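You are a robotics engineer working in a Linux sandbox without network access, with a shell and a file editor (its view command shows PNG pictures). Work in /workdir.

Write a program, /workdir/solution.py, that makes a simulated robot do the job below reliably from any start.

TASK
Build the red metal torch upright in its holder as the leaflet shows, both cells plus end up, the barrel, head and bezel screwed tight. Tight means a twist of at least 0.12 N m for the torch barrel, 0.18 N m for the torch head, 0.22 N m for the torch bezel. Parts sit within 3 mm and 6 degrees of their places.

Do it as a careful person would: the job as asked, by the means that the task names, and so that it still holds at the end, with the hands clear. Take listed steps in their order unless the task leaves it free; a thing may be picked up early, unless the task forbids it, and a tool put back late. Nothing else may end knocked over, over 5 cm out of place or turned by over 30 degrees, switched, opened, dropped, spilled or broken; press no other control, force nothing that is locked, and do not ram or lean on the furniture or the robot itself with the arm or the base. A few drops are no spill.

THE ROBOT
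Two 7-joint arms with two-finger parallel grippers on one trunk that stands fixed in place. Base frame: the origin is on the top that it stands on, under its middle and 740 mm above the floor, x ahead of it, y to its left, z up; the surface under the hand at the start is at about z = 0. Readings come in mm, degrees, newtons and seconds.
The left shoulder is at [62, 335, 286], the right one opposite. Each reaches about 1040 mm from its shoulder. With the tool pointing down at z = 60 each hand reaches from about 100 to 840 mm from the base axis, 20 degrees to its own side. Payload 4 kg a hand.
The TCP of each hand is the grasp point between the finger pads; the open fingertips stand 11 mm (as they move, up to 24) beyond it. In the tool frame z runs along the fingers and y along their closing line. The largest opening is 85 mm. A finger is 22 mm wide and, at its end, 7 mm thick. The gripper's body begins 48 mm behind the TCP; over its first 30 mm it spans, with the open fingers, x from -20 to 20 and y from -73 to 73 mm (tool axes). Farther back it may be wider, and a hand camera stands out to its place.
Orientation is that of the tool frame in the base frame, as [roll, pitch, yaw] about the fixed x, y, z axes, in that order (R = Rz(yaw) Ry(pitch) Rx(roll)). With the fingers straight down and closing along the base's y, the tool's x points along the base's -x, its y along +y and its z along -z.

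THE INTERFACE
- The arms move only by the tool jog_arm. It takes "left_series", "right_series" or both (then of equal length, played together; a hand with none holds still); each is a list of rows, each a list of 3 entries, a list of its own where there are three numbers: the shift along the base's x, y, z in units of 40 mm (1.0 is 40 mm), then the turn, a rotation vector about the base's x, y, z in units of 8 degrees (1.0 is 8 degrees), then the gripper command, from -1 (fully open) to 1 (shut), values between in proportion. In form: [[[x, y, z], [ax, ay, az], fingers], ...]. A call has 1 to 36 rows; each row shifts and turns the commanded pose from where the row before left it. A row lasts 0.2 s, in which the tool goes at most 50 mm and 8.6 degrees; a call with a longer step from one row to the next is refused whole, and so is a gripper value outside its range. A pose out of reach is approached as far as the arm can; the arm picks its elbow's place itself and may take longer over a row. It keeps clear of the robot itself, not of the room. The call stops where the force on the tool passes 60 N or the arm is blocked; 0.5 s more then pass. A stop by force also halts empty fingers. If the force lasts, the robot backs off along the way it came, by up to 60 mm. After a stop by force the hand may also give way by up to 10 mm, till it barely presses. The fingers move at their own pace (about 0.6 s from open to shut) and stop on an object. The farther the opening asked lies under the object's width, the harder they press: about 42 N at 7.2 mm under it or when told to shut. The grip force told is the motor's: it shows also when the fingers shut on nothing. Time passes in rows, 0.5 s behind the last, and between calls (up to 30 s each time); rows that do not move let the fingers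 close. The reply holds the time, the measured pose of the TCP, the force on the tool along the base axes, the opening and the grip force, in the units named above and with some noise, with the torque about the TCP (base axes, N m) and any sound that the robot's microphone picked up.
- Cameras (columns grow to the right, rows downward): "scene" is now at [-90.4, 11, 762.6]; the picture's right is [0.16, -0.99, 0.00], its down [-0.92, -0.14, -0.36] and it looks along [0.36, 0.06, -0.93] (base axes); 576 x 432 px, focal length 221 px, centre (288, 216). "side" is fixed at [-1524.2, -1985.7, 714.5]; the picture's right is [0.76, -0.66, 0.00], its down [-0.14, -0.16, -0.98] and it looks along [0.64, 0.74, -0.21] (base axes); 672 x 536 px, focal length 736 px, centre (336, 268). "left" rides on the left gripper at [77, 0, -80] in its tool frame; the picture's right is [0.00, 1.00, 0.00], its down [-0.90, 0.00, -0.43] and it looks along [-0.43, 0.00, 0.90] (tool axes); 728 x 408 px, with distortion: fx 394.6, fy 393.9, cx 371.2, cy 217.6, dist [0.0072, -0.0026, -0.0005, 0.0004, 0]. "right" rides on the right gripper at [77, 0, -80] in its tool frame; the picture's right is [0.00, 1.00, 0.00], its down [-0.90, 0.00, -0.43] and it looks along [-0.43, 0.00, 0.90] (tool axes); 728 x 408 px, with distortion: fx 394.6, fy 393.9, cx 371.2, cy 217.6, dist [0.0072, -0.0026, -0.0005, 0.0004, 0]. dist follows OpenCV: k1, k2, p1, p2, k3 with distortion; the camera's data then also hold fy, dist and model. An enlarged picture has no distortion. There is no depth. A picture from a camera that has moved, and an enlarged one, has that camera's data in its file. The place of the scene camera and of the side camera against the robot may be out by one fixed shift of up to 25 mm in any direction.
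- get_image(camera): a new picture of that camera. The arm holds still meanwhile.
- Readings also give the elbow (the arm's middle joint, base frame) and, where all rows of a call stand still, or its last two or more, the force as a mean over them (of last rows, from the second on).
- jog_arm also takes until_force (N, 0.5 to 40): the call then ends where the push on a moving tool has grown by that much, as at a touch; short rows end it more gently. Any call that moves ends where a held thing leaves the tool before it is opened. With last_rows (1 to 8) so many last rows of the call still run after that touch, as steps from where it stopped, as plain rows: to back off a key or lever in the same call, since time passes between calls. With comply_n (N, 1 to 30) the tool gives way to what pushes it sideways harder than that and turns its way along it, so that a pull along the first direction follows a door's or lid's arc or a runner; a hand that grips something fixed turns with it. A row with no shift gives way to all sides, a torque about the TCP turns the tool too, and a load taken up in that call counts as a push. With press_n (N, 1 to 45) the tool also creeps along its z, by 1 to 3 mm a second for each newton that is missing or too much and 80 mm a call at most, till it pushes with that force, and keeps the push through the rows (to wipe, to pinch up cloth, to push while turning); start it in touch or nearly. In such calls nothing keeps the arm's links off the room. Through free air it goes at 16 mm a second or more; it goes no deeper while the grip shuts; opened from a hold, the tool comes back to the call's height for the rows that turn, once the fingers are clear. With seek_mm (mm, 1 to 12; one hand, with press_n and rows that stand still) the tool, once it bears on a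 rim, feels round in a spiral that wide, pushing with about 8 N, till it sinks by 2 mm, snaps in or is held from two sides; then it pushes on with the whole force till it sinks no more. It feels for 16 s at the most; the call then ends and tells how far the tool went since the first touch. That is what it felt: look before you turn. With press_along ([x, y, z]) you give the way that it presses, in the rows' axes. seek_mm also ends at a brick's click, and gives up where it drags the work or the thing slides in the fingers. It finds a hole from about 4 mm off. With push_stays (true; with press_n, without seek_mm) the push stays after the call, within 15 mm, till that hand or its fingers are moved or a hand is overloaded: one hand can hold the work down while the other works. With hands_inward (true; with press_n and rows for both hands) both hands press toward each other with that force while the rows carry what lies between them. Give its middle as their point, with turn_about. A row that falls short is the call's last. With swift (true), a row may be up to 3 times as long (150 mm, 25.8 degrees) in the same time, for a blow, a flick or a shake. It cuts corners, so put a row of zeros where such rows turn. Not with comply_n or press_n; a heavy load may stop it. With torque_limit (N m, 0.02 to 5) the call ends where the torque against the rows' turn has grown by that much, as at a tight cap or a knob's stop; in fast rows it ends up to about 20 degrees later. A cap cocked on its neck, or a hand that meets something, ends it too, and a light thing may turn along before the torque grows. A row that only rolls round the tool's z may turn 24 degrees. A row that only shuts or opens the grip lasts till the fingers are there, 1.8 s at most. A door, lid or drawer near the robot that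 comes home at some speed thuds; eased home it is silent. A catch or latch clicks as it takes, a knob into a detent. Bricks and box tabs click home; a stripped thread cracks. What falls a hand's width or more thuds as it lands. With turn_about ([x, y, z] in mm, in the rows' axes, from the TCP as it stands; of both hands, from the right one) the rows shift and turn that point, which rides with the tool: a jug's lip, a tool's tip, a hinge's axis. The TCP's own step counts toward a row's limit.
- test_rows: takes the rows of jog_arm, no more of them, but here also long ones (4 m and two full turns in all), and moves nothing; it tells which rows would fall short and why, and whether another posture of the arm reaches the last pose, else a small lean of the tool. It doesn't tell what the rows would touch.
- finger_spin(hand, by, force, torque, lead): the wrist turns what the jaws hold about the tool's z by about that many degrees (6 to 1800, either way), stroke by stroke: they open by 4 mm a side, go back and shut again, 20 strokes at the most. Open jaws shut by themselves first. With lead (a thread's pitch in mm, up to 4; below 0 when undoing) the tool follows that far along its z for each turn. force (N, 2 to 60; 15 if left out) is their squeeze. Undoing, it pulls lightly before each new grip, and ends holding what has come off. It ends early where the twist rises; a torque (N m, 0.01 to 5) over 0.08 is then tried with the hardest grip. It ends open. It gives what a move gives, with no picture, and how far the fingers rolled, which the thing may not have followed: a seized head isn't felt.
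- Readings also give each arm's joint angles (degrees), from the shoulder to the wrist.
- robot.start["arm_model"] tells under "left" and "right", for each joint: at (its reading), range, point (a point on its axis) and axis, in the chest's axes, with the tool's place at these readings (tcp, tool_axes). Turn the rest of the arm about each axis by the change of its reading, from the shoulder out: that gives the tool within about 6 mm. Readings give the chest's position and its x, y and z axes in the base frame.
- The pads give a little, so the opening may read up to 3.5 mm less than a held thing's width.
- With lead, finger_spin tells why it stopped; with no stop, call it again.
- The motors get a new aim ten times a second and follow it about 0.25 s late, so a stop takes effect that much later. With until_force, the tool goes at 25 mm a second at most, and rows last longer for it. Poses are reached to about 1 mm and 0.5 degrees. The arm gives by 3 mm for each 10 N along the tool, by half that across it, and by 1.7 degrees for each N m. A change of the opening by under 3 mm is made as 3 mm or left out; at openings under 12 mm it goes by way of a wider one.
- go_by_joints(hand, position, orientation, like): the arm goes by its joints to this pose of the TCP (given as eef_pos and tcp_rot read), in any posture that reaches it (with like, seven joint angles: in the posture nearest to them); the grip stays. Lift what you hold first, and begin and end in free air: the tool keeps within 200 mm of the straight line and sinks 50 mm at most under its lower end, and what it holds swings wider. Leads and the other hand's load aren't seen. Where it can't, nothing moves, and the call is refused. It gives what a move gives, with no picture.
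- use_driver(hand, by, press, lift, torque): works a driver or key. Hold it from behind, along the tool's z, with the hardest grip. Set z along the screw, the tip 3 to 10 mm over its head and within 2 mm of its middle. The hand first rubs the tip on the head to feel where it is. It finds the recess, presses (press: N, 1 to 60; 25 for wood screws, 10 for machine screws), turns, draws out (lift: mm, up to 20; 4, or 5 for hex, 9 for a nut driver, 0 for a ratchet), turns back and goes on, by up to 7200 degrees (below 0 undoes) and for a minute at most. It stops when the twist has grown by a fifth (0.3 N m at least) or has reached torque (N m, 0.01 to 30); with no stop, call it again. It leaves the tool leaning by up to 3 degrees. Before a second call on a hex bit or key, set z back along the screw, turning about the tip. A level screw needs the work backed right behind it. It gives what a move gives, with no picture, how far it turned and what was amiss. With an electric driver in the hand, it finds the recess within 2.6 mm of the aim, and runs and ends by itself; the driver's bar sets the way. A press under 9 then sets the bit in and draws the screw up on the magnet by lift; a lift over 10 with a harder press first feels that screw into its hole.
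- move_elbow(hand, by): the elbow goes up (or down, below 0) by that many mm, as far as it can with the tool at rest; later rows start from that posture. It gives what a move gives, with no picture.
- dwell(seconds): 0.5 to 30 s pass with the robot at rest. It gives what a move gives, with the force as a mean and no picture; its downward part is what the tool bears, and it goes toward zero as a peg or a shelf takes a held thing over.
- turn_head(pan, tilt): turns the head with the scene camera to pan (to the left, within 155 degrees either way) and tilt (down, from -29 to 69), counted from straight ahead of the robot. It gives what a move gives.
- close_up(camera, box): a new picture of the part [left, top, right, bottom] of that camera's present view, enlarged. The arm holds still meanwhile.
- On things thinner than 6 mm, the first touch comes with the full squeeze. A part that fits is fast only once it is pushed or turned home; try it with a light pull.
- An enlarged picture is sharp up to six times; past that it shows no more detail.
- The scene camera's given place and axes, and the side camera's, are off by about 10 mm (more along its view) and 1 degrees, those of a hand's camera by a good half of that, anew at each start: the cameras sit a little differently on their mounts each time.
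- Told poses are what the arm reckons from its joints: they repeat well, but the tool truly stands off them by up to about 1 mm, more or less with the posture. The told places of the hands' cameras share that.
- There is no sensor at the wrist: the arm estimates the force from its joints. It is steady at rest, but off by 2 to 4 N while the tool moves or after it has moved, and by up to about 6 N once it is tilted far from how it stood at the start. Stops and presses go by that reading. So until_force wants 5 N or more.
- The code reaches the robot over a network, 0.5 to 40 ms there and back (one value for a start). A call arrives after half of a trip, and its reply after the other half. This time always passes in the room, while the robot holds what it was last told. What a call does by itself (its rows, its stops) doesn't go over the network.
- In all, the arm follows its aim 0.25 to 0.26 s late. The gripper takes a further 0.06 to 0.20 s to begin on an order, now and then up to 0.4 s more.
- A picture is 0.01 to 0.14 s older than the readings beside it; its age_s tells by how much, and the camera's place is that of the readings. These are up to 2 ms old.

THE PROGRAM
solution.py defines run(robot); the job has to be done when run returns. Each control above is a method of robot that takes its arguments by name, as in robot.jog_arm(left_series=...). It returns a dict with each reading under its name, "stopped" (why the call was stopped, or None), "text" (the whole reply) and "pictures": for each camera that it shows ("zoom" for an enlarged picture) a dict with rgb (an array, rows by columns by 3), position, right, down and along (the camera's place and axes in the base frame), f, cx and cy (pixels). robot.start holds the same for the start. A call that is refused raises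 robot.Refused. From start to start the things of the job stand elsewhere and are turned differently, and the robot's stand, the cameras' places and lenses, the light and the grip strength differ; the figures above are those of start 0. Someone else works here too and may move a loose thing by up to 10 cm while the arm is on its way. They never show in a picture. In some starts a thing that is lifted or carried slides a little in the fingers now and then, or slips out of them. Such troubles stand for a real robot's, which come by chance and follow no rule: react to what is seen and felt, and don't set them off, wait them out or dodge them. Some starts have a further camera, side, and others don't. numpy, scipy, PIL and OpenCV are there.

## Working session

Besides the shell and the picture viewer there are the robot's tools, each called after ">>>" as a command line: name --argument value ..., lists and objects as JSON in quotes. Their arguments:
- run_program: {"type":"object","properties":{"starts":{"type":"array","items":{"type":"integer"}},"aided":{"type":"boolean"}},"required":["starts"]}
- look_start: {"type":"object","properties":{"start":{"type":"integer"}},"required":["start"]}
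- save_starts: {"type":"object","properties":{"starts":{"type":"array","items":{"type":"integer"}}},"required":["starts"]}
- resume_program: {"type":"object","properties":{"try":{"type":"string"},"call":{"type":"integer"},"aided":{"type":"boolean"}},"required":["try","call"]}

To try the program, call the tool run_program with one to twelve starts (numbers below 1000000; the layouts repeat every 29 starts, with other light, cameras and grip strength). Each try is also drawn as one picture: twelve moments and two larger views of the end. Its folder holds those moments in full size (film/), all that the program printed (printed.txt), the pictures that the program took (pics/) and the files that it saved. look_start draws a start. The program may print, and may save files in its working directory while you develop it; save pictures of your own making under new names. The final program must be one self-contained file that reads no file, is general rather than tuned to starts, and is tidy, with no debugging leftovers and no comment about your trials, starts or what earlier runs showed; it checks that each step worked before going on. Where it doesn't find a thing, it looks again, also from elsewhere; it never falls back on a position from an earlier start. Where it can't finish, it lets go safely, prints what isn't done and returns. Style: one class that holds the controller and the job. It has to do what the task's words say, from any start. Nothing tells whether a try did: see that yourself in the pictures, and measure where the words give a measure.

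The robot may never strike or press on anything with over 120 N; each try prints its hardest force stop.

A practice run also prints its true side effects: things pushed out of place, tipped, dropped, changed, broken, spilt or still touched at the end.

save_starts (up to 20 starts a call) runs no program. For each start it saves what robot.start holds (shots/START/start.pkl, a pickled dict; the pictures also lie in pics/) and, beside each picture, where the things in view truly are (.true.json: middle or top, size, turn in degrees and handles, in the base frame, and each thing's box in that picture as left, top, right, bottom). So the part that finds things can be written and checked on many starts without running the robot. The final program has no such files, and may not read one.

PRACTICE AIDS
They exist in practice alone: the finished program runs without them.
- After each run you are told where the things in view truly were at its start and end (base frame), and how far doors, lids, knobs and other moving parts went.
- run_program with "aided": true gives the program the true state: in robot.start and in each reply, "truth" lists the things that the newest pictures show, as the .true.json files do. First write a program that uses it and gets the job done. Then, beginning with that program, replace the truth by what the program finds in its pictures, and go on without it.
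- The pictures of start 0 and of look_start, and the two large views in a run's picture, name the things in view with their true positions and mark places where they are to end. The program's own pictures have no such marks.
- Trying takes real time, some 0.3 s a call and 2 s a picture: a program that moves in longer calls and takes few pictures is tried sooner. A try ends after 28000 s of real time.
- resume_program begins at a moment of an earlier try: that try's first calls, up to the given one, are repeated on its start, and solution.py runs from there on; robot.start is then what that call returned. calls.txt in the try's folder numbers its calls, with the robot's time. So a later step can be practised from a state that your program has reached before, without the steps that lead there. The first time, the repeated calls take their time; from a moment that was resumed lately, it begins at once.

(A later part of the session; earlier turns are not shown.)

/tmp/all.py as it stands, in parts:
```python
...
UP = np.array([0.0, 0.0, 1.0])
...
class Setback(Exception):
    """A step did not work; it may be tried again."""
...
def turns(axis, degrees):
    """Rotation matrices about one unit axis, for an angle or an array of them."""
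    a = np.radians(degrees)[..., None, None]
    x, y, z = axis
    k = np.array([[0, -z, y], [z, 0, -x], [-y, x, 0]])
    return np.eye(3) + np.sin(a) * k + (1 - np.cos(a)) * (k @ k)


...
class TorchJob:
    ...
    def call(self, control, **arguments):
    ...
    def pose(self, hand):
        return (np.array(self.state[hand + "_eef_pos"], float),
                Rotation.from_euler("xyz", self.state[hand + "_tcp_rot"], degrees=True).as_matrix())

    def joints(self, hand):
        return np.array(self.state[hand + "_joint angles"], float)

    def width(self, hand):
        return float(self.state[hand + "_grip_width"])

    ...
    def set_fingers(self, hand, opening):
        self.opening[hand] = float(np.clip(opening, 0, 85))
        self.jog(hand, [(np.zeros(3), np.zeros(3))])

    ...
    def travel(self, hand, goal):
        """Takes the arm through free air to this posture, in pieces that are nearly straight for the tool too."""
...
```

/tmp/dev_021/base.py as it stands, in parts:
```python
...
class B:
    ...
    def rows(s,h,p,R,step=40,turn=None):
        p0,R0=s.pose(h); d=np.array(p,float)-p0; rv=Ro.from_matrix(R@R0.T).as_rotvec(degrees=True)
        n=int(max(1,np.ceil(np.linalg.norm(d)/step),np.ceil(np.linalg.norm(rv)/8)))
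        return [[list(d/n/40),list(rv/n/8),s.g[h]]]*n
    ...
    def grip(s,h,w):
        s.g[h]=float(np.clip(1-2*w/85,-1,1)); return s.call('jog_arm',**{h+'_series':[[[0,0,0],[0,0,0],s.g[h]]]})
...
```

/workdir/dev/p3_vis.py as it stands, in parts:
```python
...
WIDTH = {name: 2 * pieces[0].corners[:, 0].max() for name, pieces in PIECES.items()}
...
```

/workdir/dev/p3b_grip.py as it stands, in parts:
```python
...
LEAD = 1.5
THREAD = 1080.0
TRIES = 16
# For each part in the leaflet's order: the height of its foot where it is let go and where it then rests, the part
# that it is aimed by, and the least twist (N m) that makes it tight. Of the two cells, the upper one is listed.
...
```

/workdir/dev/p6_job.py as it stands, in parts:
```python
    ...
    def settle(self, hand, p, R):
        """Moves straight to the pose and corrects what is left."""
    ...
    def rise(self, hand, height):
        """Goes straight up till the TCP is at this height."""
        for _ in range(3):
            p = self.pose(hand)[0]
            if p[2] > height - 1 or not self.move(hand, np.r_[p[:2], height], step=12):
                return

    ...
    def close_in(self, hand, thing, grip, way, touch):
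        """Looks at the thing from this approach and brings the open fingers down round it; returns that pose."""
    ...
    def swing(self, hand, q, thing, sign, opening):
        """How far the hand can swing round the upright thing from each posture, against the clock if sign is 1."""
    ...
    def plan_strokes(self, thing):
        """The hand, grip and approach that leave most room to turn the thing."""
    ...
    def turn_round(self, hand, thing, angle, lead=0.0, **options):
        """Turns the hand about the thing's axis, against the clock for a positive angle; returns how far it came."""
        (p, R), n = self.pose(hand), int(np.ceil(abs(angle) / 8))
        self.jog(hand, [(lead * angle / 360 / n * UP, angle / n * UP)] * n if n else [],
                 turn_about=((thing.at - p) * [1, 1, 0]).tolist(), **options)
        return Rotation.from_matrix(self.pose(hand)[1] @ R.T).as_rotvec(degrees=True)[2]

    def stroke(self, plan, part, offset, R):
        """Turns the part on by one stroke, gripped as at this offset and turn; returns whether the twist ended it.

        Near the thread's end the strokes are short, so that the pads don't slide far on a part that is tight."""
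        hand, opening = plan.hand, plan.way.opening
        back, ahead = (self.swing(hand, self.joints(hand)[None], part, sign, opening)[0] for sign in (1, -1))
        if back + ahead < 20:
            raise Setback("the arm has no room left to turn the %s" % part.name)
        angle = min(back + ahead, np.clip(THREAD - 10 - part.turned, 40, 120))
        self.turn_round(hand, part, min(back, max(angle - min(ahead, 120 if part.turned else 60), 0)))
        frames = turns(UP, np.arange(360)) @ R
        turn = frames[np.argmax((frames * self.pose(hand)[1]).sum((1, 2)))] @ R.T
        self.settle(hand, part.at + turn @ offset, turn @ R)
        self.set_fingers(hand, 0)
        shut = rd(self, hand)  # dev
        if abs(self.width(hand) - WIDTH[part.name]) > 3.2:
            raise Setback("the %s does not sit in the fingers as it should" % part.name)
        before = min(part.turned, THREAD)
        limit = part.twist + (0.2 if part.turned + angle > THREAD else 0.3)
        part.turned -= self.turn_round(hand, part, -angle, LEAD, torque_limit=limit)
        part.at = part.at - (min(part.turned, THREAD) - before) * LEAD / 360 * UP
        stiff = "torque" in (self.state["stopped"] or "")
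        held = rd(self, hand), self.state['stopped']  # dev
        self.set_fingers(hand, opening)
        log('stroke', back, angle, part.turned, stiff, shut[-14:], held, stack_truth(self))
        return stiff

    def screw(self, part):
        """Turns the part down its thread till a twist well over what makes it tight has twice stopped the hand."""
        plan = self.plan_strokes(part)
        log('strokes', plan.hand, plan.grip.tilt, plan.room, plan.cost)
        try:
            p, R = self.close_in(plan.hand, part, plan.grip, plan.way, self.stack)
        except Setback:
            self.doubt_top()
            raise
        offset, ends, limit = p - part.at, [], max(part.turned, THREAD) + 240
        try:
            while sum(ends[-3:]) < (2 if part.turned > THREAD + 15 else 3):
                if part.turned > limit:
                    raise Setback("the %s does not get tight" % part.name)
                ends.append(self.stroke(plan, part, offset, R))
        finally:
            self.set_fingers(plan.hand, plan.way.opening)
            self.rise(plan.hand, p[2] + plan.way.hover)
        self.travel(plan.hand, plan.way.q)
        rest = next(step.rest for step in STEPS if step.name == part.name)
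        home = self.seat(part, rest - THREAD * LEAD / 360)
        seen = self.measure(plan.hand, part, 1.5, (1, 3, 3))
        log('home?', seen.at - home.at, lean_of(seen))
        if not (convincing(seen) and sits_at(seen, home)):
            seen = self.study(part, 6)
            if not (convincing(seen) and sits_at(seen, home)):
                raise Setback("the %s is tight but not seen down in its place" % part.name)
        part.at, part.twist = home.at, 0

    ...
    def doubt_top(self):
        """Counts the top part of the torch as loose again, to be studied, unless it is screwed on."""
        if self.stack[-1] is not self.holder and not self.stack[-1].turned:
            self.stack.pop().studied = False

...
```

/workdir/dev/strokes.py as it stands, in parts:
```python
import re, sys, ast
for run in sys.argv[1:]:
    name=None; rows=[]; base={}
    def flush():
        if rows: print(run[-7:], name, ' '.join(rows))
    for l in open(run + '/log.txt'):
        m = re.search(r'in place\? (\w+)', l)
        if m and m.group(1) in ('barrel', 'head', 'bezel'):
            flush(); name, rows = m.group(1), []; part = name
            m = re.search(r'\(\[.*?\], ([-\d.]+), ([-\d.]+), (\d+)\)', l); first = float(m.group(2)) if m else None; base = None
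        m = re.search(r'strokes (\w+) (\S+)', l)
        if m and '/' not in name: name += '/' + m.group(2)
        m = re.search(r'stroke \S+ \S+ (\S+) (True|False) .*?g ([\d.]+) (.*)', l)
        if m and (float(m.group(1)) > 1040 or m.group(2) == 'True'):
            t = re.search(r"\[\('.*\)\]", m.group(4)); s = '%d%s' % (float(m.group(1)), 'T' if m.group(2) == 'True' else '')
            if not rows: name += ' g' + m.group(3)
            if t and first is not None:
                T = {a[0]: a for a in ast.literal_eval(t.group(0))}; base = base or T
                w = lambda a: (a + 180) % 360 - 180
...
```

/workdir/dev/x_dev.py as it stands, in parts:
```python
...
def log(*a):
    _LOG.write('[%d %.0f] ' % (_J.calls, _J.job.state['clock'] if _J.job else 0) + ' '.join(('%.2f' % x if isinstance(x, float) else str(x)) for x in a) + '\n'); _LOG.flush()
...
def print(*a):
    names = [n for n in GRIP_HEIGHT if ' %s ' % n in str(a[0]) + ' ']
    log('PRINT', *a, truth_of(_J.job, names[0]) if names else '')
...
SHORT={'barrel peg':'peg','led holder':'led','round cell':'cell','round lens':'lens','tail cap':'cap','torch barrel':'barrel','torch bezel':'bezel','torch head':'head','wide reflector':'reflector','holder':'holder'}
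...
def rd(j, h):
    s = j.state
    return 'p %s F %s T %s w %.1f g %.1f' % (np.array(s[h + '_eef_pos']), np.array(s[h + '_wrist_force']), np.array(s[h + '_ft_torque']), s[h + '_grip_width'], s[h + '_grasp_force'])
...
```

```bash
cd /workdir; grep EXP runs/027_start39/log.txt | sed 's/EXP //; s/^\[[0-9]* [0-9]*\] //' | awk '{k=$0; if ($1=="on" && $2<1036) {z=$(NF-2) $(NF-1) $NF; if (z==last) next; last=z}; print}' | cut -c1-150
```

```text
first ('cap 32 led 109 bar 17 hea 1', [140.0, 182.0], 161.0)
regrip cap 28 led 104 bar 13 hea 164 [136.0, 178.0] 157.00
on 924.0 Tz -0.18 Fz -0.8 w 45.1 cap 28 led 104 bar 13 hea 160 [136.0, 178.0] 157.00
on 1007.6 Tz -0.06 Fz -0.1 w 45.1 cap 28 led 104 bar 13 hea 76 [135.0, 178.0] 157.00
regrip cap 28 led 105 bar 13 hea 49 [135.0, 178.0] 157.00
on 1038.8 Tz -0.15 Fz 0.1 w 45.1 cap 28 led 104 bar 13 hea 45 [135.0, 178.0] 157.00
on 1041.6 Tz -0.03 Fz -0.2 w 45.1 cap 27 led 104 bar 13 hea 43 [135.0, 178.0] 157.00
on 1044.8 Tz 0.11 Fz -0.5 w 45.1 cap 28 led 104 bar 13 hea 39 [135.0, 178.0] 157.00
on 1048.0 Tz -0.06 Fz -0.8 w 45.1 cap 28 led 104 bar 13 hea 36 [135.0, 178.0] 157.00
on 1050.7 Tz -0.01 Fz 0.6 w 45.1 cap 27 led 104 bar 13 hea 34 [135.0, 178.0] 156.00
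on 1053.7 Tz 0.28 Fz 2.0 w 45.1 cap 27 led 104 bar 13 hea 31 [135.0, 178.0] 156.00
on 1056.8 Tz 0.09 Fz 0.4 w 45.1 cap 27 led 104 bar 13 hea 27 [135.0, 178.0] 156.00
on 1059.6 Tz 0.09 Fz -0.4 w 45.1 cap 27 led 104 bar 13 hea 25 [135.0, 178.0] 156.00
on 1062.8 Tz 0.06 Fz 0.6 w 45.1 cap 27 led 104 bar 13 hea 21 [135.0, 177.0] 156.00
on 1066.0 Tz 0.05 Fz 0.7 w 45.1 cap 28 led 104 bar 13 hea 18 [135.0, 178.0] 156.00
on 1068.8 Tz -0.12 Fz 1.3 w 45.1 cap 28 led 104 bar 13 hea 15 [135.0, 178.0] 156.00
on 1071.6 Tz -0.08 Fz 0.6 w 45.1 cap 28 led 104 bar 13 hea 13 [135.0, 178.0] 156.00
on 1074.8 Tz -0.15 Fz 0.1 w 45.1 cap 28 led 104 bar 13 hea 9 [135.0, 177.0] 156.00
on 1077.9 Tz -0.02 Fz 0.5 w 45.1 cap 28 led 104 bar 13 hea 6 [135.0, 178.0] 156.00
on 1080.9 Tz 0.04 Fz 1.0 w 45.1 cap 28 led 104 bar 13 hea 3 [135.0, 178.0] 156.00
on 1084.0 Tz 0.01 Fz 0.8 w 45.1 cap 28 led 104 bar 13 hea 0 [135.0, 178.0] 156.00
on 1086.7 Tz 0.00 Fz 1.1 w 45.1 cap 28 led 104 bar 13 hea -2 [135.0, 177.0] 156.00
on 1089.8 Tz 0.06 Fz 0.4 w 45.1 cap 28 led 104 bar 13 hea -5 [135.0, 177.0] 156.00
on 1092.5 Tz 0.00 Fz 1.0 w 45.1 cap 28 led 104 bar 13 hea -8 [135.0, 177.0] 156.00
on 1095.6 Tz 0.21 Fz 2.6 w 45.1 cap 28 led 104 bar 12 hea -11 [135.0, 178.0] 156.00
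on 1098.3 Tz 0.20 Fz 2.1 w 44.8 cap 28 led 104 bar 12 hea -13 [135.0, 178.0] 156.00
on 1101.3 Tz 0.36 Fz 0.5 w 44.8 cap 27 led 103 bar 12 hea -15 [135.0, 177.0] 156.00
on 1104.0 Tz 0.45 Fz 1.3 w 45.1 cap 27 led 103 bar 12 hea -17 [135.0, 177.0] 156.00
on 1106.9 Tz 0.65 Fz 0.9 w 45.1 cap 27 led 103 bar 12 hea -20 [135.0, 177.0] 156.00
on 1109.8 Tz 0.61 Fz 1.3 w 45.1 cap 27 led 103 bar 12 hea -22 [135.0, 177.0] 156.00
on 1112.7 Tz 0.70 Fz 1.1 w 45.4 cap 27 led 103 bar 12 hea -23 [135.0, 177.0] 156.00
on 1115.8 Tz 0.55 Fz 0.1 w 46.1 cap 27 led 103 bar 12 hea -24 [135.0, 177.0] 156.00
on 1119.3 Tz 0.31 Fz 0.4 w 46.4 cap 27 led 103 bar 12 hea -24 [135.0, 177.0] 156.00
regrip cap 28 led 103 bar 12 hea -24 [135.0, 177.0] 156.00
on 1121.8 Tz 0.27 Fz 0.6 w 46.4 cap 27 led 103 bar 12 hea -24 [135.0, 177.0] 156.00
on 1124.9 Tz 0.11 Fz 1.0 w 46.4 cap 27 led 103 bar 12 hea -24 [135.0, 177.0] 156.00
on 1127.9 Tz 0.24 Fz 0.7 w 46.4 cap 27 led 103 bar 12 hea -24 [135.0, 177.0] 156.00
on 1131.2 Tz 0.11 Fz 0.8 w 46.1 cap 27 led 103 bar 12 hea -24 [135.0, 177.0] 156.00
on 1134.3 Tz 0.14 Fz 1.1 w 46.1 cap 27 led 103 bar 12 hea -24 [135.0, 177.0] 156.00
on 1137.3 Tz 0.14 Fz 1.9 w 45.1 cap 27 led 103 bar 12 hea -24 [135.0, 177.0] 156.00
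on 1139.7 Tz 0.35 Fz 1.8 w 44.8 cap 27 led 103 bar 12 hea -24 [135.0, 177.0] 156.00
on 1142.3 Tz 0.55 Fz 0.9 w 45.1 cap 27 led 103 bar 12 hea -25 [135.0, 177.0] 156.00
on 1145.5 Tz 0.45 Fz 1.1 w 46.1 cap 27 led 103 bar 12 hea -25 [135.0, 177.0] 156.00
on 1148.8 Tz 0.49 Fz 1.6 w 46.1 cap 27 led 103 bar 12 hea -25 [135.0, 177.0] 156.00
regrip cap 28 led 104 bar 13 hea -25 [135.0, 178.0] 156.00
on 1150.7 Tz 0.46 Fz 0.3 w 46.4 cap 28 led 103 bar 12 hea -25 [135.0, 178.0] 156.00
on 1154.0 Tz 0.30 Fz 0.2 w 46.4 cap 28 led 103 bar 12 hea -25 [135.0, 178.0] 156.00
on 1157.0 Tz 0.25 Fz 0.4 w 46.4 cap 28 led 104 bar 13 hea -25 [135.0, 178.0] 156.00
on 1160.3 Tz 0.12 Fz -1.1 w 46.4 cap 28 led 104 bar 13 hea -25 [135.0, 178.0] 156.00
on 1163.4 Tz 0.15 Fz -0.4 w 46.1 cap 28 led 103 bar 13 hea -25 [135.0, 178.0] 156.00
on 1166.7 Tz -0.10 Fz 1.2 w 45.4 cap 28 led 104 bar 13 hea -25 [135.0, 178.0] 156.00
on 1169.4 Tz 0.28 Fz 0.3 w 45.1 cap 28 led 104 bar 13 hea -25 [135.0, 178.0] 156.00
on 1171.9 Tz 0.52 Fz 1.6 w 45.1 cap 28 led 103 bar 12 hea -26 [135.0, 178.0] 156.00
on 1174.7 Tz 0.54 Fz 1.2 w 45.4 cap 28 led 103 bar 12 hea -26 [135.0, 178.0] 156.00
on 1177.9 Tz 0.47 Fz 0.3 w 46.1 cap 28 led 103 bar 12 hea -26 [135.0, 178.0] 156.00
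first ('cap 28 led 104 ref -113 len 76 bar 13 hea -26 bez 26', [172.0, 192.0], 182.0)
regrip cap 28 led 103 ref -113 len 75 bar 12 hea -26 bez -174 [169.0, 189.0] 179.00
on 924.2 Tz 0.10 Fz 0.6 w 50.9 cap 27 led 103 ref -113 len 75 bar 12 hea -26 bez -178 [169.0, 189.0] 179.00
on 932.0 Tz 0.02 Fz 0.1 w 50.9 cap 27 led 103 ref -113 len 75 bar 12 hea -26 bez 175 [168.0, 189.0] 179.00
on 940.2 Tz 0.07 Fz -0.1 w 50.9 cap 27 led 103 ref -113 len 75 bar 12 hea -26 bez 167 [168.0, 189.0] 178.00
on 944.2 Tz 0.09 Fz -0.8 w 50.9 cap 27 led 103 ref -113 len 75 bar 12 hea -26 bez 162 [168.0, 188.0] 178.00
on 948.1 Tz 0.12 Fz 0.7 w 50.9 cap 28 led 103 ref -113 len 75 bar 12 hea -26 bez 159 [168.0, 189.0] 178.00
on 960.2 Tz 0.01 Fz 0.2 w 50.9 cap 27 led 103 ref -113 len 75 bar 12 hea -26 bez 146 [168.0, 188.0] 178.00
on 972.1 Tz -0.05 Fz 1.2 w 50.9 cap 28 led 103 ref -113 len 75 bar 13 hea -26 bez 135 [168.0, 189.0] 178.00
on 984.3 Tz 0.00 Fz -0.4 w 50.9 cap 28 led 103 ref -113 len 75 bar 12 hea -26 bez 122 [168.0, 188.0] 178.00
on 1008.1 Tz -0.07 Fz -0.6 w 50.9 cap 28 led 103 ref -113 len 75 bar 13 hea -26 bez 99 [168.0, 189.0] 178.00
on 1016.2 Tz -0.13 Fz 0.2 w 50.9 cap 28 led 104 ref -113 len 75 bar 13 hea -26 bez 90 [168.0, 188.0] 178.00
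on 1028.0 Tz -0.02 Fz -0.6 w 50.9 cap 28 led 104 ref -113 len 75 bar 13 hea -26 bez 79 [168.0, 189.0] 178.00
on 1032.2 Tz -0.02 Fz -0.3 w 50.9 cap 28 led 104 ref -113 len 75 bar 13 hea -26 bez 74 [168.0, 188.0] 178.00
on 1036.2 Tz -0.05 Fz 0.2 w 50.9 cap 28 led 104 ref -113 len 75 bar 13 hea -26 bez 70 [168.0, 188.0] 178.00
regrip cap 28 led 104 ref -113 len 76 bar 13 hea -26 bez 71 [168.0, 188.0] 178.00
on 1039.0 Tz 0.14 Fz 1.0 w 50.6 cap 28 led 103 ref -113 len 75 bar 12 hea -26 bez 68 [168.0, 188.0] 178.00
on 1042.0 Tz 0.13 Fz 1.0 w 50.6 cap 27 led 103 ref -113 len 75 bar 12 hea -26 bez 65 [168.0, 188.0] 178.00
on 1044.9 Tz 0.11 Fz 1.7 w 50.6 cap 27 led 103 ref -113 len 75 bar 12 hea -26 bez 62 [168.0, 188.0] 178.00
on 1048.1 Tz 0.10 Fz 0.2 w 50.6 cap 27 led 103 ref -113 len 75 bar 12 hea -26 bez 59 [168.0, 188.0] 178.00
on 1050.9 Tz 0.12 Fz 0.4 w 50.6 cap 27 led 103 ref -113 len 75 bar 12 hea -26 bez 56 [168.0, 188.0] 178.00
on 1054.0 Tz 0.07 Fz -0.2 w 50.6 cap 27 led 103 ref -113 len 75 bar 12 hea -26 bez 53 [168.0, 188.0] 178.00
on 1057.0 Tz 0.02 Fz 0.3 w 50.6 cap 27 led 103 ref -113 len 75 bar 12 hea -26 bez 50 [168.0, 188.0] 178.00
on 1059.7 Tz 0.06 Fz -1.2 w 50.6 cap 27 led 103 ref -113 len 75 bar 12 hea -26 bez 47 [168.0, 188.0] 178.00
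on 1062.7 Tz 0.05 Fz 0.8 w 50.6 cap 27 led 103 ref -113 len 75 bar 12 hea -26 bez 44 [168.0, 188.0] 178.00
on 1065.8 Tz 0.07 Fz 1.1 w 50.6 cap 27 led 103 ref -113 len 75 bar 12 hea -26 bez 41 [168.0, 188.0] 178.00
on 1068.8 Tz 0.17 Fz 0.4 w 50.6 cap 27 led 103 ref -113 len 75 bar 12 hea -26 bez 38 [168.0, 188.0] 178.00
on 1071.8 Tz 0.03 Fz 0.3 w 50.6 cap 27 led 103 ref -113 len 75 bar 12 hea -26 bez 35 [168.0, 188.0] 178.00
on 1074.5 Tz 0.22 Fz 0.6 w 50.6 cap 27 led 103 ref -114 len 75 bar 12 hea -26 bez 32 [168.0, 188.0] 178.00
on 1077.3 Tz 0.38 Fz 0.3 w 50.6 cap 27 led 103 ref -114 len 75 bar 12 hea -27 bez 31 [168.0, 188.0] 178.00
on 1080.4 Tz 0.32 Fz 1.1 w 50.6 cap 27 led 103 ref -115 len 74 bar 12 hea -28 bez 28 [168.0, 188.0] 178.00
on 1083.2 Tz 0.32 Fz 1.1 w 50.6 cap 27 led 103 ref -116 len 73 bar 12 hea -29 bez 26 [168.0, 188.0] 178.00
on 1086.7 Tz 0.15 Fz -0.3 w 50.6 cap 27 led 103 ref -117 len 72 bar 12 hea -30 bez 23 [168.0, 188.0] 178.00
on 1089.0 Tz 0.35 Fz -0.3 w 50.6 cap 27 led 103 ref -117 len 71 bar 12 hea -30 bez 21 [168.0, 188.0] 178.00
on 1092.2 Tz 0.44 Fz 0.2 w 50.6 cap 27 led 103 ref -118 len 71 bar 12 hea -31 bez 18 [168.0, 188.0] 178.00
on 1095.6 Tz 0.25 Fz 0.4 w 50.9 cap 27 led 103 ref -119 len 70 bar 12 hea -31 bez 16 [168.0, 188.0] 178.00
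on 1098.5 Tz 0.31 Fz -0.1 w 50.9 cap 27 led 103 ref -119 len 70 bar 12 hea -31 bez 15 [168.0, 188.0] 178.00
on 1101.2 Tz 0.34 Fz -0.5 w 51.2 cap 27 led 103 ref -119 len 70 bar 12 hea -31 bez 14 [168.0, 188.0] 178.00
on 1104.1 Tz 0.35 Fz -0.2 w 51.2 cap 27 led 103 ref -119 len 70 bar 12 hea -31 bez 14 [168.0, 188.0] 178.00
on 1107.2 Tz 0.28 Fz -0.4 w 51.2 cap 27 led 103 ref -119 len 70 bar 12 hea -31 bez 14 [168.0, 188.0] 178.00
on 1110.6 Tz 0.29 Fz -0.1 w 50.9 cap 27 led 103 ref -119 len 70 bar 12 hea -31 bez 14 [168.0, 188.0] 178.00
on 1113.5 Tz 0.22 Fz 0.6 w 50.9 cap 27 led 103 ref -119 len 70 bar 12 hea -31 bez 14 [168.0, 188.0] 178.00
on 1115.8 Tz 0.54 Fz 0.3 w 50.9 cap 27 led 103 ref -119 len 70 bar 12 hea -31 bez 13 [168.0, 188.0] 178.00
on 1118.9 Tz 0.58 Fz -0.2 w 50.6 cap 27 led 103 ref -119 len 70 bar 12 hea -31 bez 13 [168.0, 188.0] 178.00
regrip cap 28 led 103 ref -118 len 70 bar 13 hea -31 bez 13 [168.0, 188.0] 178.00
on 1121.6 Tz 0.15 Fz -1.2 w 50.6 cap 27 led 103 ref -119 len 70 bar 12 hea -31 bez 13 [168.0, 188.0] 178.00
on 1124.2 Tz 0.30 Fz -1.7 w 50.6 cap 27 led 103 ref -119 len 70 bar 12 hea -31 bez 10 [168.0, 188.0] 178.00
on 1127.3 Tz 0.30 Fz -0.4 w 50.6 cap 27 led 103 ref -119 len 70 bar 12 hea -31 bez 7 [168.0, 188.0] 178.00
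on 1130.1 Tz 0.46 Fz -0.1 w 50.6 cap 27 led 103 ref -119 len 70 bar 12 hea -31 bez 6 [168.0, 188.0] 178.00
on 1133.0 Tz 0.56 Fz 0.3 w 50.6 cap 27 led 103 ref -119 len 70 bar 12 hea -31 bez 4 [168.0, 188.0] 178.00
on 1135.7 Tz 0.65 Fz 0.8 w 50.6 cap 27 led 103 ref -119 len 70 bar 12 hea -31 bez 2 [168.0, 188.0] 178.00
on 1138.6 Tz 0.72 Fz 1.0 w 50.6 cap 27 led 103 ref -119 len 70 bar 12 hea -31 bez 0 [168.0, 188.0] 178.00
on 1141.9 Tz 0.48 Fz 0.8 w 50.9 cap 27 led 103 ref -119 len 70 bar 12 hea -31 bez -1 [168.0, 188.0] 178.00
on 1145.2 Tz 0.42 Fz 1.8 w 51.2 cap 27 led 103 ref -119 len 70 bar 12 hea -31 bez -1 [168.0, 188.0] 178.00
on 1148.3 Tz 0.34 Fz 1.4 w 51.2 cap 27 led 103 ref -119 len 70 bar 12 hea -31 bez -2 [168.0, 188.0] 178.00
regrip cap 27 led 103 ref -119 len 70 bar 12 hea -31 bez -1 [168.0, 188.0] 178.00
on 1150.5 Tz 0.57 Fz -0.3 w 50.9 cap 27 led 103 ref -119 len 70 bar 12 hea -31 bez -2 [168.0, 188.0] 178.00
on 1153.6 Tz 0.38 Fz -0.2 w 51.2 cap 27 led 103 ref -119 len 70 bar 12 hea -31 bez -2 [168.0, 188.0] 178.00
on 1156.4 Tz 0.41 Fz 0.1 w 51.2 cap 27 led 103 ref -119 len 70 bar 12 hea -31 bez -2 [168.0, 188.0] 178.00
on 1159.8 Tz 0.28 Fz 0.1 w 51.2 cap 27 led 103 ref -119 len 70 bar 12 hea -31 bez -2 [168.0, 188.0] 178.00
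on 1162.9 Tz 0.16 Fz 0.9 w 50.9 cap 27 led 103 ref -119 len 70 bar 12 hea -31 bez -2 [168.0, 188.0] 178.00
on 1165.8 Tz 0.22 Fz 0.2 w 50.6 cap 27 led 103 ref -119 len 70 bar 12 hea -31 bez -2 [168.0, 188.0] 178.00
on 1168.3 Tz 0.51 Fz 0.2 w 49.9 cap 27 led 103 ref -119 len 70 bar 12 hea -32 bez -2 [168.0, 188.0] 178.00
on 1171.2 Tz 0.63 Fz -0.9 w 50.6 cap 27 led 103 ref -119 len 70 bar 12 hea -32 bez -3 [168.0, 188.0] 178.00
on 1174.4 Tz 0.56 Fz 0.6 w 50.9 cap 27 led 103 ref -119 len 70 bar 12 hea -32 bez -3 [168.0, 188.0] 178.00
on 1177.7 Tz 0.42 Fz 0.4 w 51.2 cap 27 led 103 ref -119 len 70 bar 12 hea -32 bez -3 [168.0, 188.0] 178.00
```

```bash
cd /workdir/dev; rm -rf /tmp/dev_024; cp -r /workdir/dev /tmp/dev_024
python3 - <<'EOF'
import re
s = open('p6_job.py').read()
a = s.index('    def stroke(self, plan, part, offset, R):'); b = s.index('        self.travel(plan.hand, plan.way.q)\n        rest = next(')
new = '''    def stroke(self, plan, part, offset, R, angle, twist):
        """Turns the part on by up to this angle, gripped as at this offset and turn; returns whether the twist ended it."""
        hand, opening = plan.hand, plan.way.opening
        back, ahead = (self.swing(hand, self.joints(hand)[None], part, sign, opening)[0] for sign in (1, -1))
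        if back + ahead < 20:
            raise Setback("the arm has no room left to turn the %s" % part.name)
        angle = min(back + ahead, angle)
        self.turn_round(hand, part, min(back, max(angle - min(ahead, 120 if part.turned else 60), 0)))
        frames = turns(UP, np.arange(360)) @ R
        turn = frames[np.argmax((frames * self.pose(hand)[1]).sum((1, 2)))] @ R.T
        self.settle(hand, part.at + turn @ offset, turn @ R)
        self.set_fingers(hand, 0)
        shut = rd(self, hand)  # dev
        if abs(self.width(hand) - WIDTH[part.name]) > 3.2:
            raise Setback("the %s does not sit in the fingers as it should" % part.name)
        before = min(part.turned, THREAD)
        part.turned -= self.turn_round(hand, part, -angle, LEAD * (before < THREAD), torque_limit=twist)
        part.at = part.at - (min(part.turned, THREAD) - before) * LEAD / 360 * UP
        stiff = "torque" in (self.state["stopped"] or "")
        held = rd(self, hand), self.state['stopped']  # dev
        self.set_fingers(hand, opening)
        log('stroke', back, angle, part.turned, stiff, shut[-14:], held, 'REL', thread_truth(self, part))
        return stiff

    def screw(self, part):
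        """Turns the part down its thread till a twist well over what makes it tight has twice stopped the hand.

        Firm strokes with fresh grips then draw it up as far as the pads will take it."""
        plan = self.plan_strokes(part)
        log('strokes', plan.hand, plan.grip.tilt, plan.room, plan.cost, 'REL', thread_truth(self, part))
        try:
            p, R = self.close_in(plan.hand, part, plan.grip, plan.way, self.stack)
        except Setback:
            self.doubt_top()
            raise
        stroke = functools.partial(self.stroke, plan, part, p - part.at, R)
        ends, limit = [], max(part.turned, THREAD) + 240
        try:
            while sum(ends[-3:]) < (2 if part.turned > THREAD + 15 else 3):
                if part.turned > limit:
                    raise Setback("the %s does not get tight" % part.name)
                left = THREAD - 10 - part.turned
                ends.append(stroke(np.clip(left, 40, 120), part.twist + (0.3 if left > 30 else 0.2)))
            for _ in range(5):
                stroke(50, FIRM)
        finally:
            self.set_fingers(plan.hand, plan.way.opening)
            self.rise(plan.hand, p[2] + plan.way.hover)
'''
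s = s[:a] + new + s[b:]
open('p6_job.py', 'w').write(s)
s = open('p3b_grip.py').read()
s = s.replace('THREAD = 1080.0\n', 'THREAD = 1080.0\nFIRM = 0.7\n')
open('p3b_grip.py', 'w').write(s)
s = open('x_dev.py').read()
s += '''
def thread_truth(j, part):
    if 'truth' not in j.robot.start or 0 < part.turned < 1030: return ''
    j.call('get_image', camera='scene')
    T = {SHORT[t['name']]: t['yaw'] for t in _J.truth if SHORT.get(t['name']) in ('cap', 'barrel', 'head', 'bezel') and t['foot_top_z'][0] > 5}
    first = vars(_J).setdefault('first', {}); out = []
    for a, b in (('barrel', 'cap'), ('head', 'barrel'), ('bezel', 'head')):
        if a in T and b in T:
            if a == part.name and not part.turned: first[a] = T[a] - T[b]
            if a in first: out.append('%+d' % ((first[a] - T[a] + T[b] + 180) % 360 - 180))
    return '/'.join(out)
'''
open('x_dev.py', 'w').write(s)
open('strokes.py', 'w').write('''import re, sys
for run in sys.argv[1:]:
    name=None; rows=[]
    def flush():
        if rows: print(run[-7:], name, ' '.join(rows))
    for l in open(run + '/log.txt'):
        m = re.search(r'in place\\? (\\w+)', l)
        if m and m.group(1) in ('barrel', 'head', 'bezel'):
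            flush(); name, rows = m.group(1), []
        m = re.search(r'strokes (\\w+) (\\S+)', l)
        if m and name and '/' not in name: name += '/' + m.group(2)
        m = re.search(r'stroke \\S+ \\S+ (\\S+) (True|False) .*?g ([\\d.]+) .*REL ?(.*)', l)
        if m and (float(m.group(1)) > 1040 or m.group(2) == 'True'):
            if not rows: name = str(name) + ' g' + m.group(3)
            last = m.group(4)
            rows.append('%d%s:%s' % (float(m.group(1)), 'T' if m.group(2) == 'True' else '', last.split('/')[-1]))
    flush(); print('   final', last)
''')
EOF
./build.sh x_dev.py x_run.py; cat p5_man.py
```

```text
    # ------------------------------------------------------------ measuring

    def pictures_of(self, hand, thing, count):
        """Enlarged pictures of the thing from this many different sides."""
        self.take_turn(hand)
        middle, radius = on_axis(thing, 0.6), (45 if thing.name == "holder" else span(thing.name)) + 8
        pictures, taken = [], []
        for tilts, distance in (((0, 30), (170, 230)), ((-30, 0), (150, 220)), ((10, 45), (130, 190)),
                                ((-30, 10), (130, 180)), ((-10, 30), (130, 300)))[:count]:
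            q = self.vantages(hand, middle, radius, distance, tilts, 700)
            if not len(q):
                q = self.vantages(hand, middle, radius, (130, 300), (-30, 50), 1500)
            p, R, _, _ = forward(self.arms[hand], q)
            sides = np.hstack([R[:, :, 1], 2 * unit(p + R @ self.lens[hand].at - middle)])
            alike = (sides @ np.array(taken).T).max(1) if taken else 0
            order = np.argsort(alike + np.abs(q - self.joints(hand)).max(1) / 250)
            taken.append(sides[order[self.travel_to_any(hand, q[order])]])
            pictures.append(self.snap(hand, middle, radius + 10))
        return pictures

    def around(self, thing):
        """What may hide a part of the thing."""
        others = [other for other in self.things if other is not thing and np.linalg.norm(other.at - thing.at) < 200]
        return others + [self.held(hand) for hand in HANDS if self.load[hand]]

    def calibrate(self, hand, holder):
        """Finds how the hand's camera really sits, from views of the holder from all round it."""
        pictures, others = self.pictures_of(hand, holder, 5), self.around(holder)

        def fitted(correction, guess, search):
            return [fit_edges(shifted_camera(picture.told, correction), guess, [8, 8, 3, 0.3, 0.3, 5], search, others=others)
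                    for picture in pictures]

        fits = max((fitted(np.r_[0, 0, back, 0, 0, 0], spun(holder, spin), 14)
                    for back in range(-28, 29, 7) for spin in (-6, 0, 6)), key=lambda fs: sum(f.fit for f in fs))
        for search in (3, 1):
            sightings = [(picture.told, fit.match) for picture, fit in zip(pictures, fits) if fit.fit > 0.5]
            if len(sightings) < 3:
                raise Setback("the holder is not clear enough in the %s hand's pictures" % hand)
            self.correction[hand], found = adjust_views(holder, *doubts(holder, 10, 0.01, 0.01), sightings,
                                                        [5, 5, 9, 0.6, 0.6, 0.6])
            holder.at, holder.R = found.at, found.R
            fits = fitted(self.correction[hand], holder, search)
        log('cal fits', np.array([f.fit for f in fits]))

    def held(self, hand):
        return out_of_frame(*self.pose(hand), self.load[hand])

    def measure(self, hand, thing, search, doubt=(5, 0.6, 0.01)):
        """The thing's pose as an enlarged picture from here shows it."""
        picture, others = self.snap(hand, on_axis(thing, 0.7), span(thing.name) + search + 3), self.around(thing)
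        seen = best_fit(picture, thing, doubt, search, others)
        seen.likeness = likeness(picture, seen, self.tint[hand], others)
        log('   measure', thing.name, seen.at - thing.at, 'lean %.1f fit %.2f like %.2f' % (lean_of(seen), seen.fit, seen.likeness))
        keep(picture, [seen], others)
        return seen

    def study(self, thing, search=12):
        """The thing's pose, whatever its height and lean, from the hand that sees it from three sides."""
        for hand in sorted(HANDS, key=lambda h: self.parked(h) * 150 + abs(np.linalg.norm(self.arms[h].shoulder - thing.at) - 450)):
            try:
                pictures, others = self.pictures_of(hand, thing, 3), self.around(thing)
            except Setback as setback:
                print(setback)
                continue
            seen = joint_fit(pictures, thing, search, others)
            seen.likeness = np.mean([likeness(picture, seen, self.tint[hand], others) for picture in pictures])
            log('   study', thing.name, seen.at, seen.at - thing.at, 'lean %.1f fit %.2f like %.2f' % (lean_of(seen), seen.fit, seen.likeness), truth_of(self, thing.name))
            for picture in pictures: keep(picture, [seen], others)  # dev
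            return seen
        raise Setback("no hand gets a good view of the %s" % thing.name)

    def confirm(self, thing):
        """Studies a loose thing and keeps it in mind at its true pose, or forgets it if it is not there."""
        seen = self.study(thing)
        if convincing(seen):
            thing.at, thing.R, thing.studied = seen.at, seen.R, True
            if lean_of(seen) < 2.5:
                thing.R = Rotation.align_vectors(UP, seen.R[:, 2])[0].as_matrix() @ seen.R
        else:
            self.forget(thing)
        return convincing(seen)

    def loose_parts(self, name):
        return [thing for thing in self.named(name) if not any(thing is part for part in self.stack)]

    def forget(self, thing):
        self.things = [other for other in self.things if other is not thing]
        self.last_seen[thing.name] = on_axis(thing, 0.5)

    def look_round(self, picture, lost=None):
        """Notes the parts that the picture shows in new places. A lost part may lie any way up."""
        tall = [filling(thing) + [0, 0, 0, 4] for thing in self.things if on_axis(thing, 1)[2] > 70]
        picture = changed(picture, screens=np.vstack([picture.screens, *tall]))
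        for thing in self.plausible(spot_things(picture, AS_LAID_OUT + [(lost, lie) for lie in (90, 180) if lost])):
            if thing.fit > 0.6 and thing.name in GRIP_HEIGHT and not self.taken(thing):
                log('   new place', thing.name, thing.at, lean_of(thing), thing.fit)
                keep(picture, [thing])
                self.raise_onto_plate(thing)
                self.things.append(changed(thing, studied=False))

    def find(self, step):
        """A loose part for this step. If none is known, it is sought where it was last seen, on the torch and all over."""
        name = step.name

        def known():
            while self.loose_parts(name):
                thing = self.loose_parts(name)[0]
                if getattr(thing, "studied", upright(thing)) or self.confirm(thing):
                    return True
            return False

        for radius in (140, 320, 2000, 2000):
            if known():
                break
            spots = BENCH[::8, ::8].reshape(-1, 3)
            spots = spots[self.on_bench(spots, 10) & (cylinder_distance(spots + 20 * UP, self.fixed) > 15)]
            away = np.linalg.norm((spots - self.last_seen.get(name, self.holder.at))[:, :2], axis=1)
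            spots, wanted = spots[away < radius], np.exp(-away[away < radius] / 400)
            if radius > 320:
                self.things.append(changed(self.seat(step, step.rest), studied=False))
            for hand in sorted(HANDS, key=lambda h: np.linalg.norm(self.arms[h].shoulder - spots.mean(0))):
                pictures = self.cover(hand, spots, wanted, min(4, wanted.sum() / 12))
                while not known() and (picture := next(pictures, None)):
                    self.look_round(picture, name)
        if not known():
            raise Setback("the %s is nowhere to be seen" % name)
        return self.loose_parts(name)[0]

    # ------------------------------------------------------------ planning grips

    def descent_room(self, hand, q, low, R, hover, opening, touch, load):
        """The room to spare as the hand goes from each posture to hover above low, and then straight down."""
        arm = self.arms[hand]
        spare, over = np.full(len(q), 1e3), low + hover[:, None] * UP
        start = forward(arm, np.nan_to_num(q))[0]
        for p, carrying in ((over, load), (low, None), ((low + over) / 2, None), ((start + over) / 2, load),
                            ((3 * low + over) / 4, None), ((start + 3 * over) / 4, load)):
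            q = follow(arm, np.where(spare[:, None] > 0, q, np.nan), p, R)
            spare = np.minimum(spare, self.clearance(hand, q, opening, touch, carrying))
        return spare

    def approaches(self, hand, grip, thing, hovers, opening, touch, look=True):
        """Ways to bring the hand down to its grip on the thing, each from a posture that looks at it."""
        arm = self.arms[hand]
        sides, swivel, hover = grid(azimuths(thing, grip), (0, -25, 25, -50, 50), hovers)
        low, R = tool_poses(thing, grip, sides)
        load, heading = filling(into_frame(low[0], R[0], thing)), level_heading(R)
        high = low + (max(hovers) + 15) * UP
        eye = high + R @ self.lens[hand].at - on_axis(thing, 1 if upright(thing) else 0.5)
        lean = np.degrees(np.arctan2((R[:, :, 2] * heading).sum(1), -R[:, 2, 2]))
        back = (eye * heading).sum(1) - eye[:, 2] * np.tan(np.radians(np.clip(0, 12 - lean, 20 - lean)))
        q = inverse(arm, high - look * np.clip(back, -60, 80)[:, None] * heading, R, swivel)
        spare = self.clearance(hand, q, opening, touch[:1], load) - 4
        keep = spare > 0
        q, low, R, swivel, hover, spare = (values[keep] for values in (q, low, R, swivel, hover, spare))
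        if not len(q):
            return []
        spare = np.minimum(spare, self.descent_room(hand, q, low, R, hover, opening, touch, load))
        cost = (np.maximum(8 - spare, 0) * 4 + np.maximum(15 - joint_room(arm, q), 0) + np.abs(swivel) / 5
                + (max(hovers) - hover) / 4 + self.rng.random(len(q)) * 5 * min(self.setbacks, 6))
        return [Record(q=q[k], low=low[k], R=R[k], cost=cost[k], hover=hover[k], opening=opening)
                for k in np.flatnonzero(spare > 0)]

    def plan_carry(self, thing, goals, touch=()):
        """The best hand, grip and approaches to take the thing to one of the goals, on what is in touch or on the bench."""
        best, width, lifts = None, across(thing), (60,) if thing.at[2] > 4 and upright(thing) else (60, 20)
        beside = [thing] + self.stack * int(apart(thing, self.holder) < 30)
        for grip in grips_on(thing):
            for hand in HANDS if best is None or grip.cost + 20 < best.cost else ():
                picks = next(filter(None, (self.approaches(hand, grip, thing, lifts, width + gap, beside)
                                           for gap in (14, 7))), [])
                for goal in goals if picks else ():
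                    hover = max([on_axis(t, 1)[2] - goal.at[2] for t in touch], default=25) + 12
                    puts = self.approaches(hand, grip, goal, [hover], width + 7, [thing, *touch], bool(touch))
                    for pick in picks if puts else ():
                        costs = [put.cost + np.abs(put.q - pick.q).max() / 8 for put in puts]
                        cost = (grip.cost + pick.cost + min(costs) + np.abs(pick.q - self.joints(hand)).max() / 12
                                + 3 * (width + 14 - pick.opening) + getattr(goal, "cost", 0))
                        if best is None or cost < best.cost:
                            best = Record(cost=cost, hand=hand, grip=grip, pick=pick, beside=beside, goal=goal,
                                          puts=[puts[k] for k in np.argsort(costs)])
                    if puts:
                        break
        return best

    def free_places(self, thing, room):
        """Places on the bench with this much room round them, well apart, the handiest for the work first."""
        places = BENCH[::4, ::4].reshape(-1, 3)
        places = places[self.on_bench(places, room + 30) & (places[:, 0] > 0) & (places[:, 0] < 440)]
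        near = np.minimum(cylinder_distance(places + 5 * UP, self.solids([thing]) + self.fixed),
                          self.room_distance(places + 5 * UP) - 25)
        shoulders = np.array([arm.shoulder[:2] for arm in self.arms.values()])
        awkward = [np.maximum(np.abs(np.linalg.norm(points[..., None, :2] - shoulders, axis=-1) - 460) - 120, 0)
                   for points in (places, self.holder.at)]
        cost = ((awkward[0] + awkward[1]).min(1) + np.linalg.norm(places - self.holder.at, axis=1) / 5
                - np.minimum(near, room + 40) + np.maximum(150 - cylinder_distance(places, self.fixed), 0))
        chosen = []
        for place in places[near > room][np.argsort(cost[near > room])]:
            if len(chosen) < 8 and all(np.linalg.norm(place - other) > 70 for other in chosen):
                chosen.append(place)
        return chosen

    def plan_halfway(self, thing, seat, touch):
        """A carry that leaves the thing on the bench where it is easier to take on from."""
        name, others = thing.name, self.things
        stands = [resting(name, 0, 0, place) for place in self.free_places(thing, RADIUS[name] + 25)]
        try:
            self.things = [other for other in others if other is not thing]
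            stands = [stand for stand in stands if self.plan_carry(stand, [seat], touch)][:4]
        finally:
            self.things = others
        plan = self.plan_carry(thing, stands)
        if plan is None and not upright(thing):
            lies = [resting(name, 90, spin, place) for place in self.free_places(thing, span(name) + 15)[:3]
                    for spin in range(0, 360, 45)]
            plan = self.plan_carry(thing, [lie for lie in lies if self.plan_carry(lie, stands[:2])][:6])
        return plan
```

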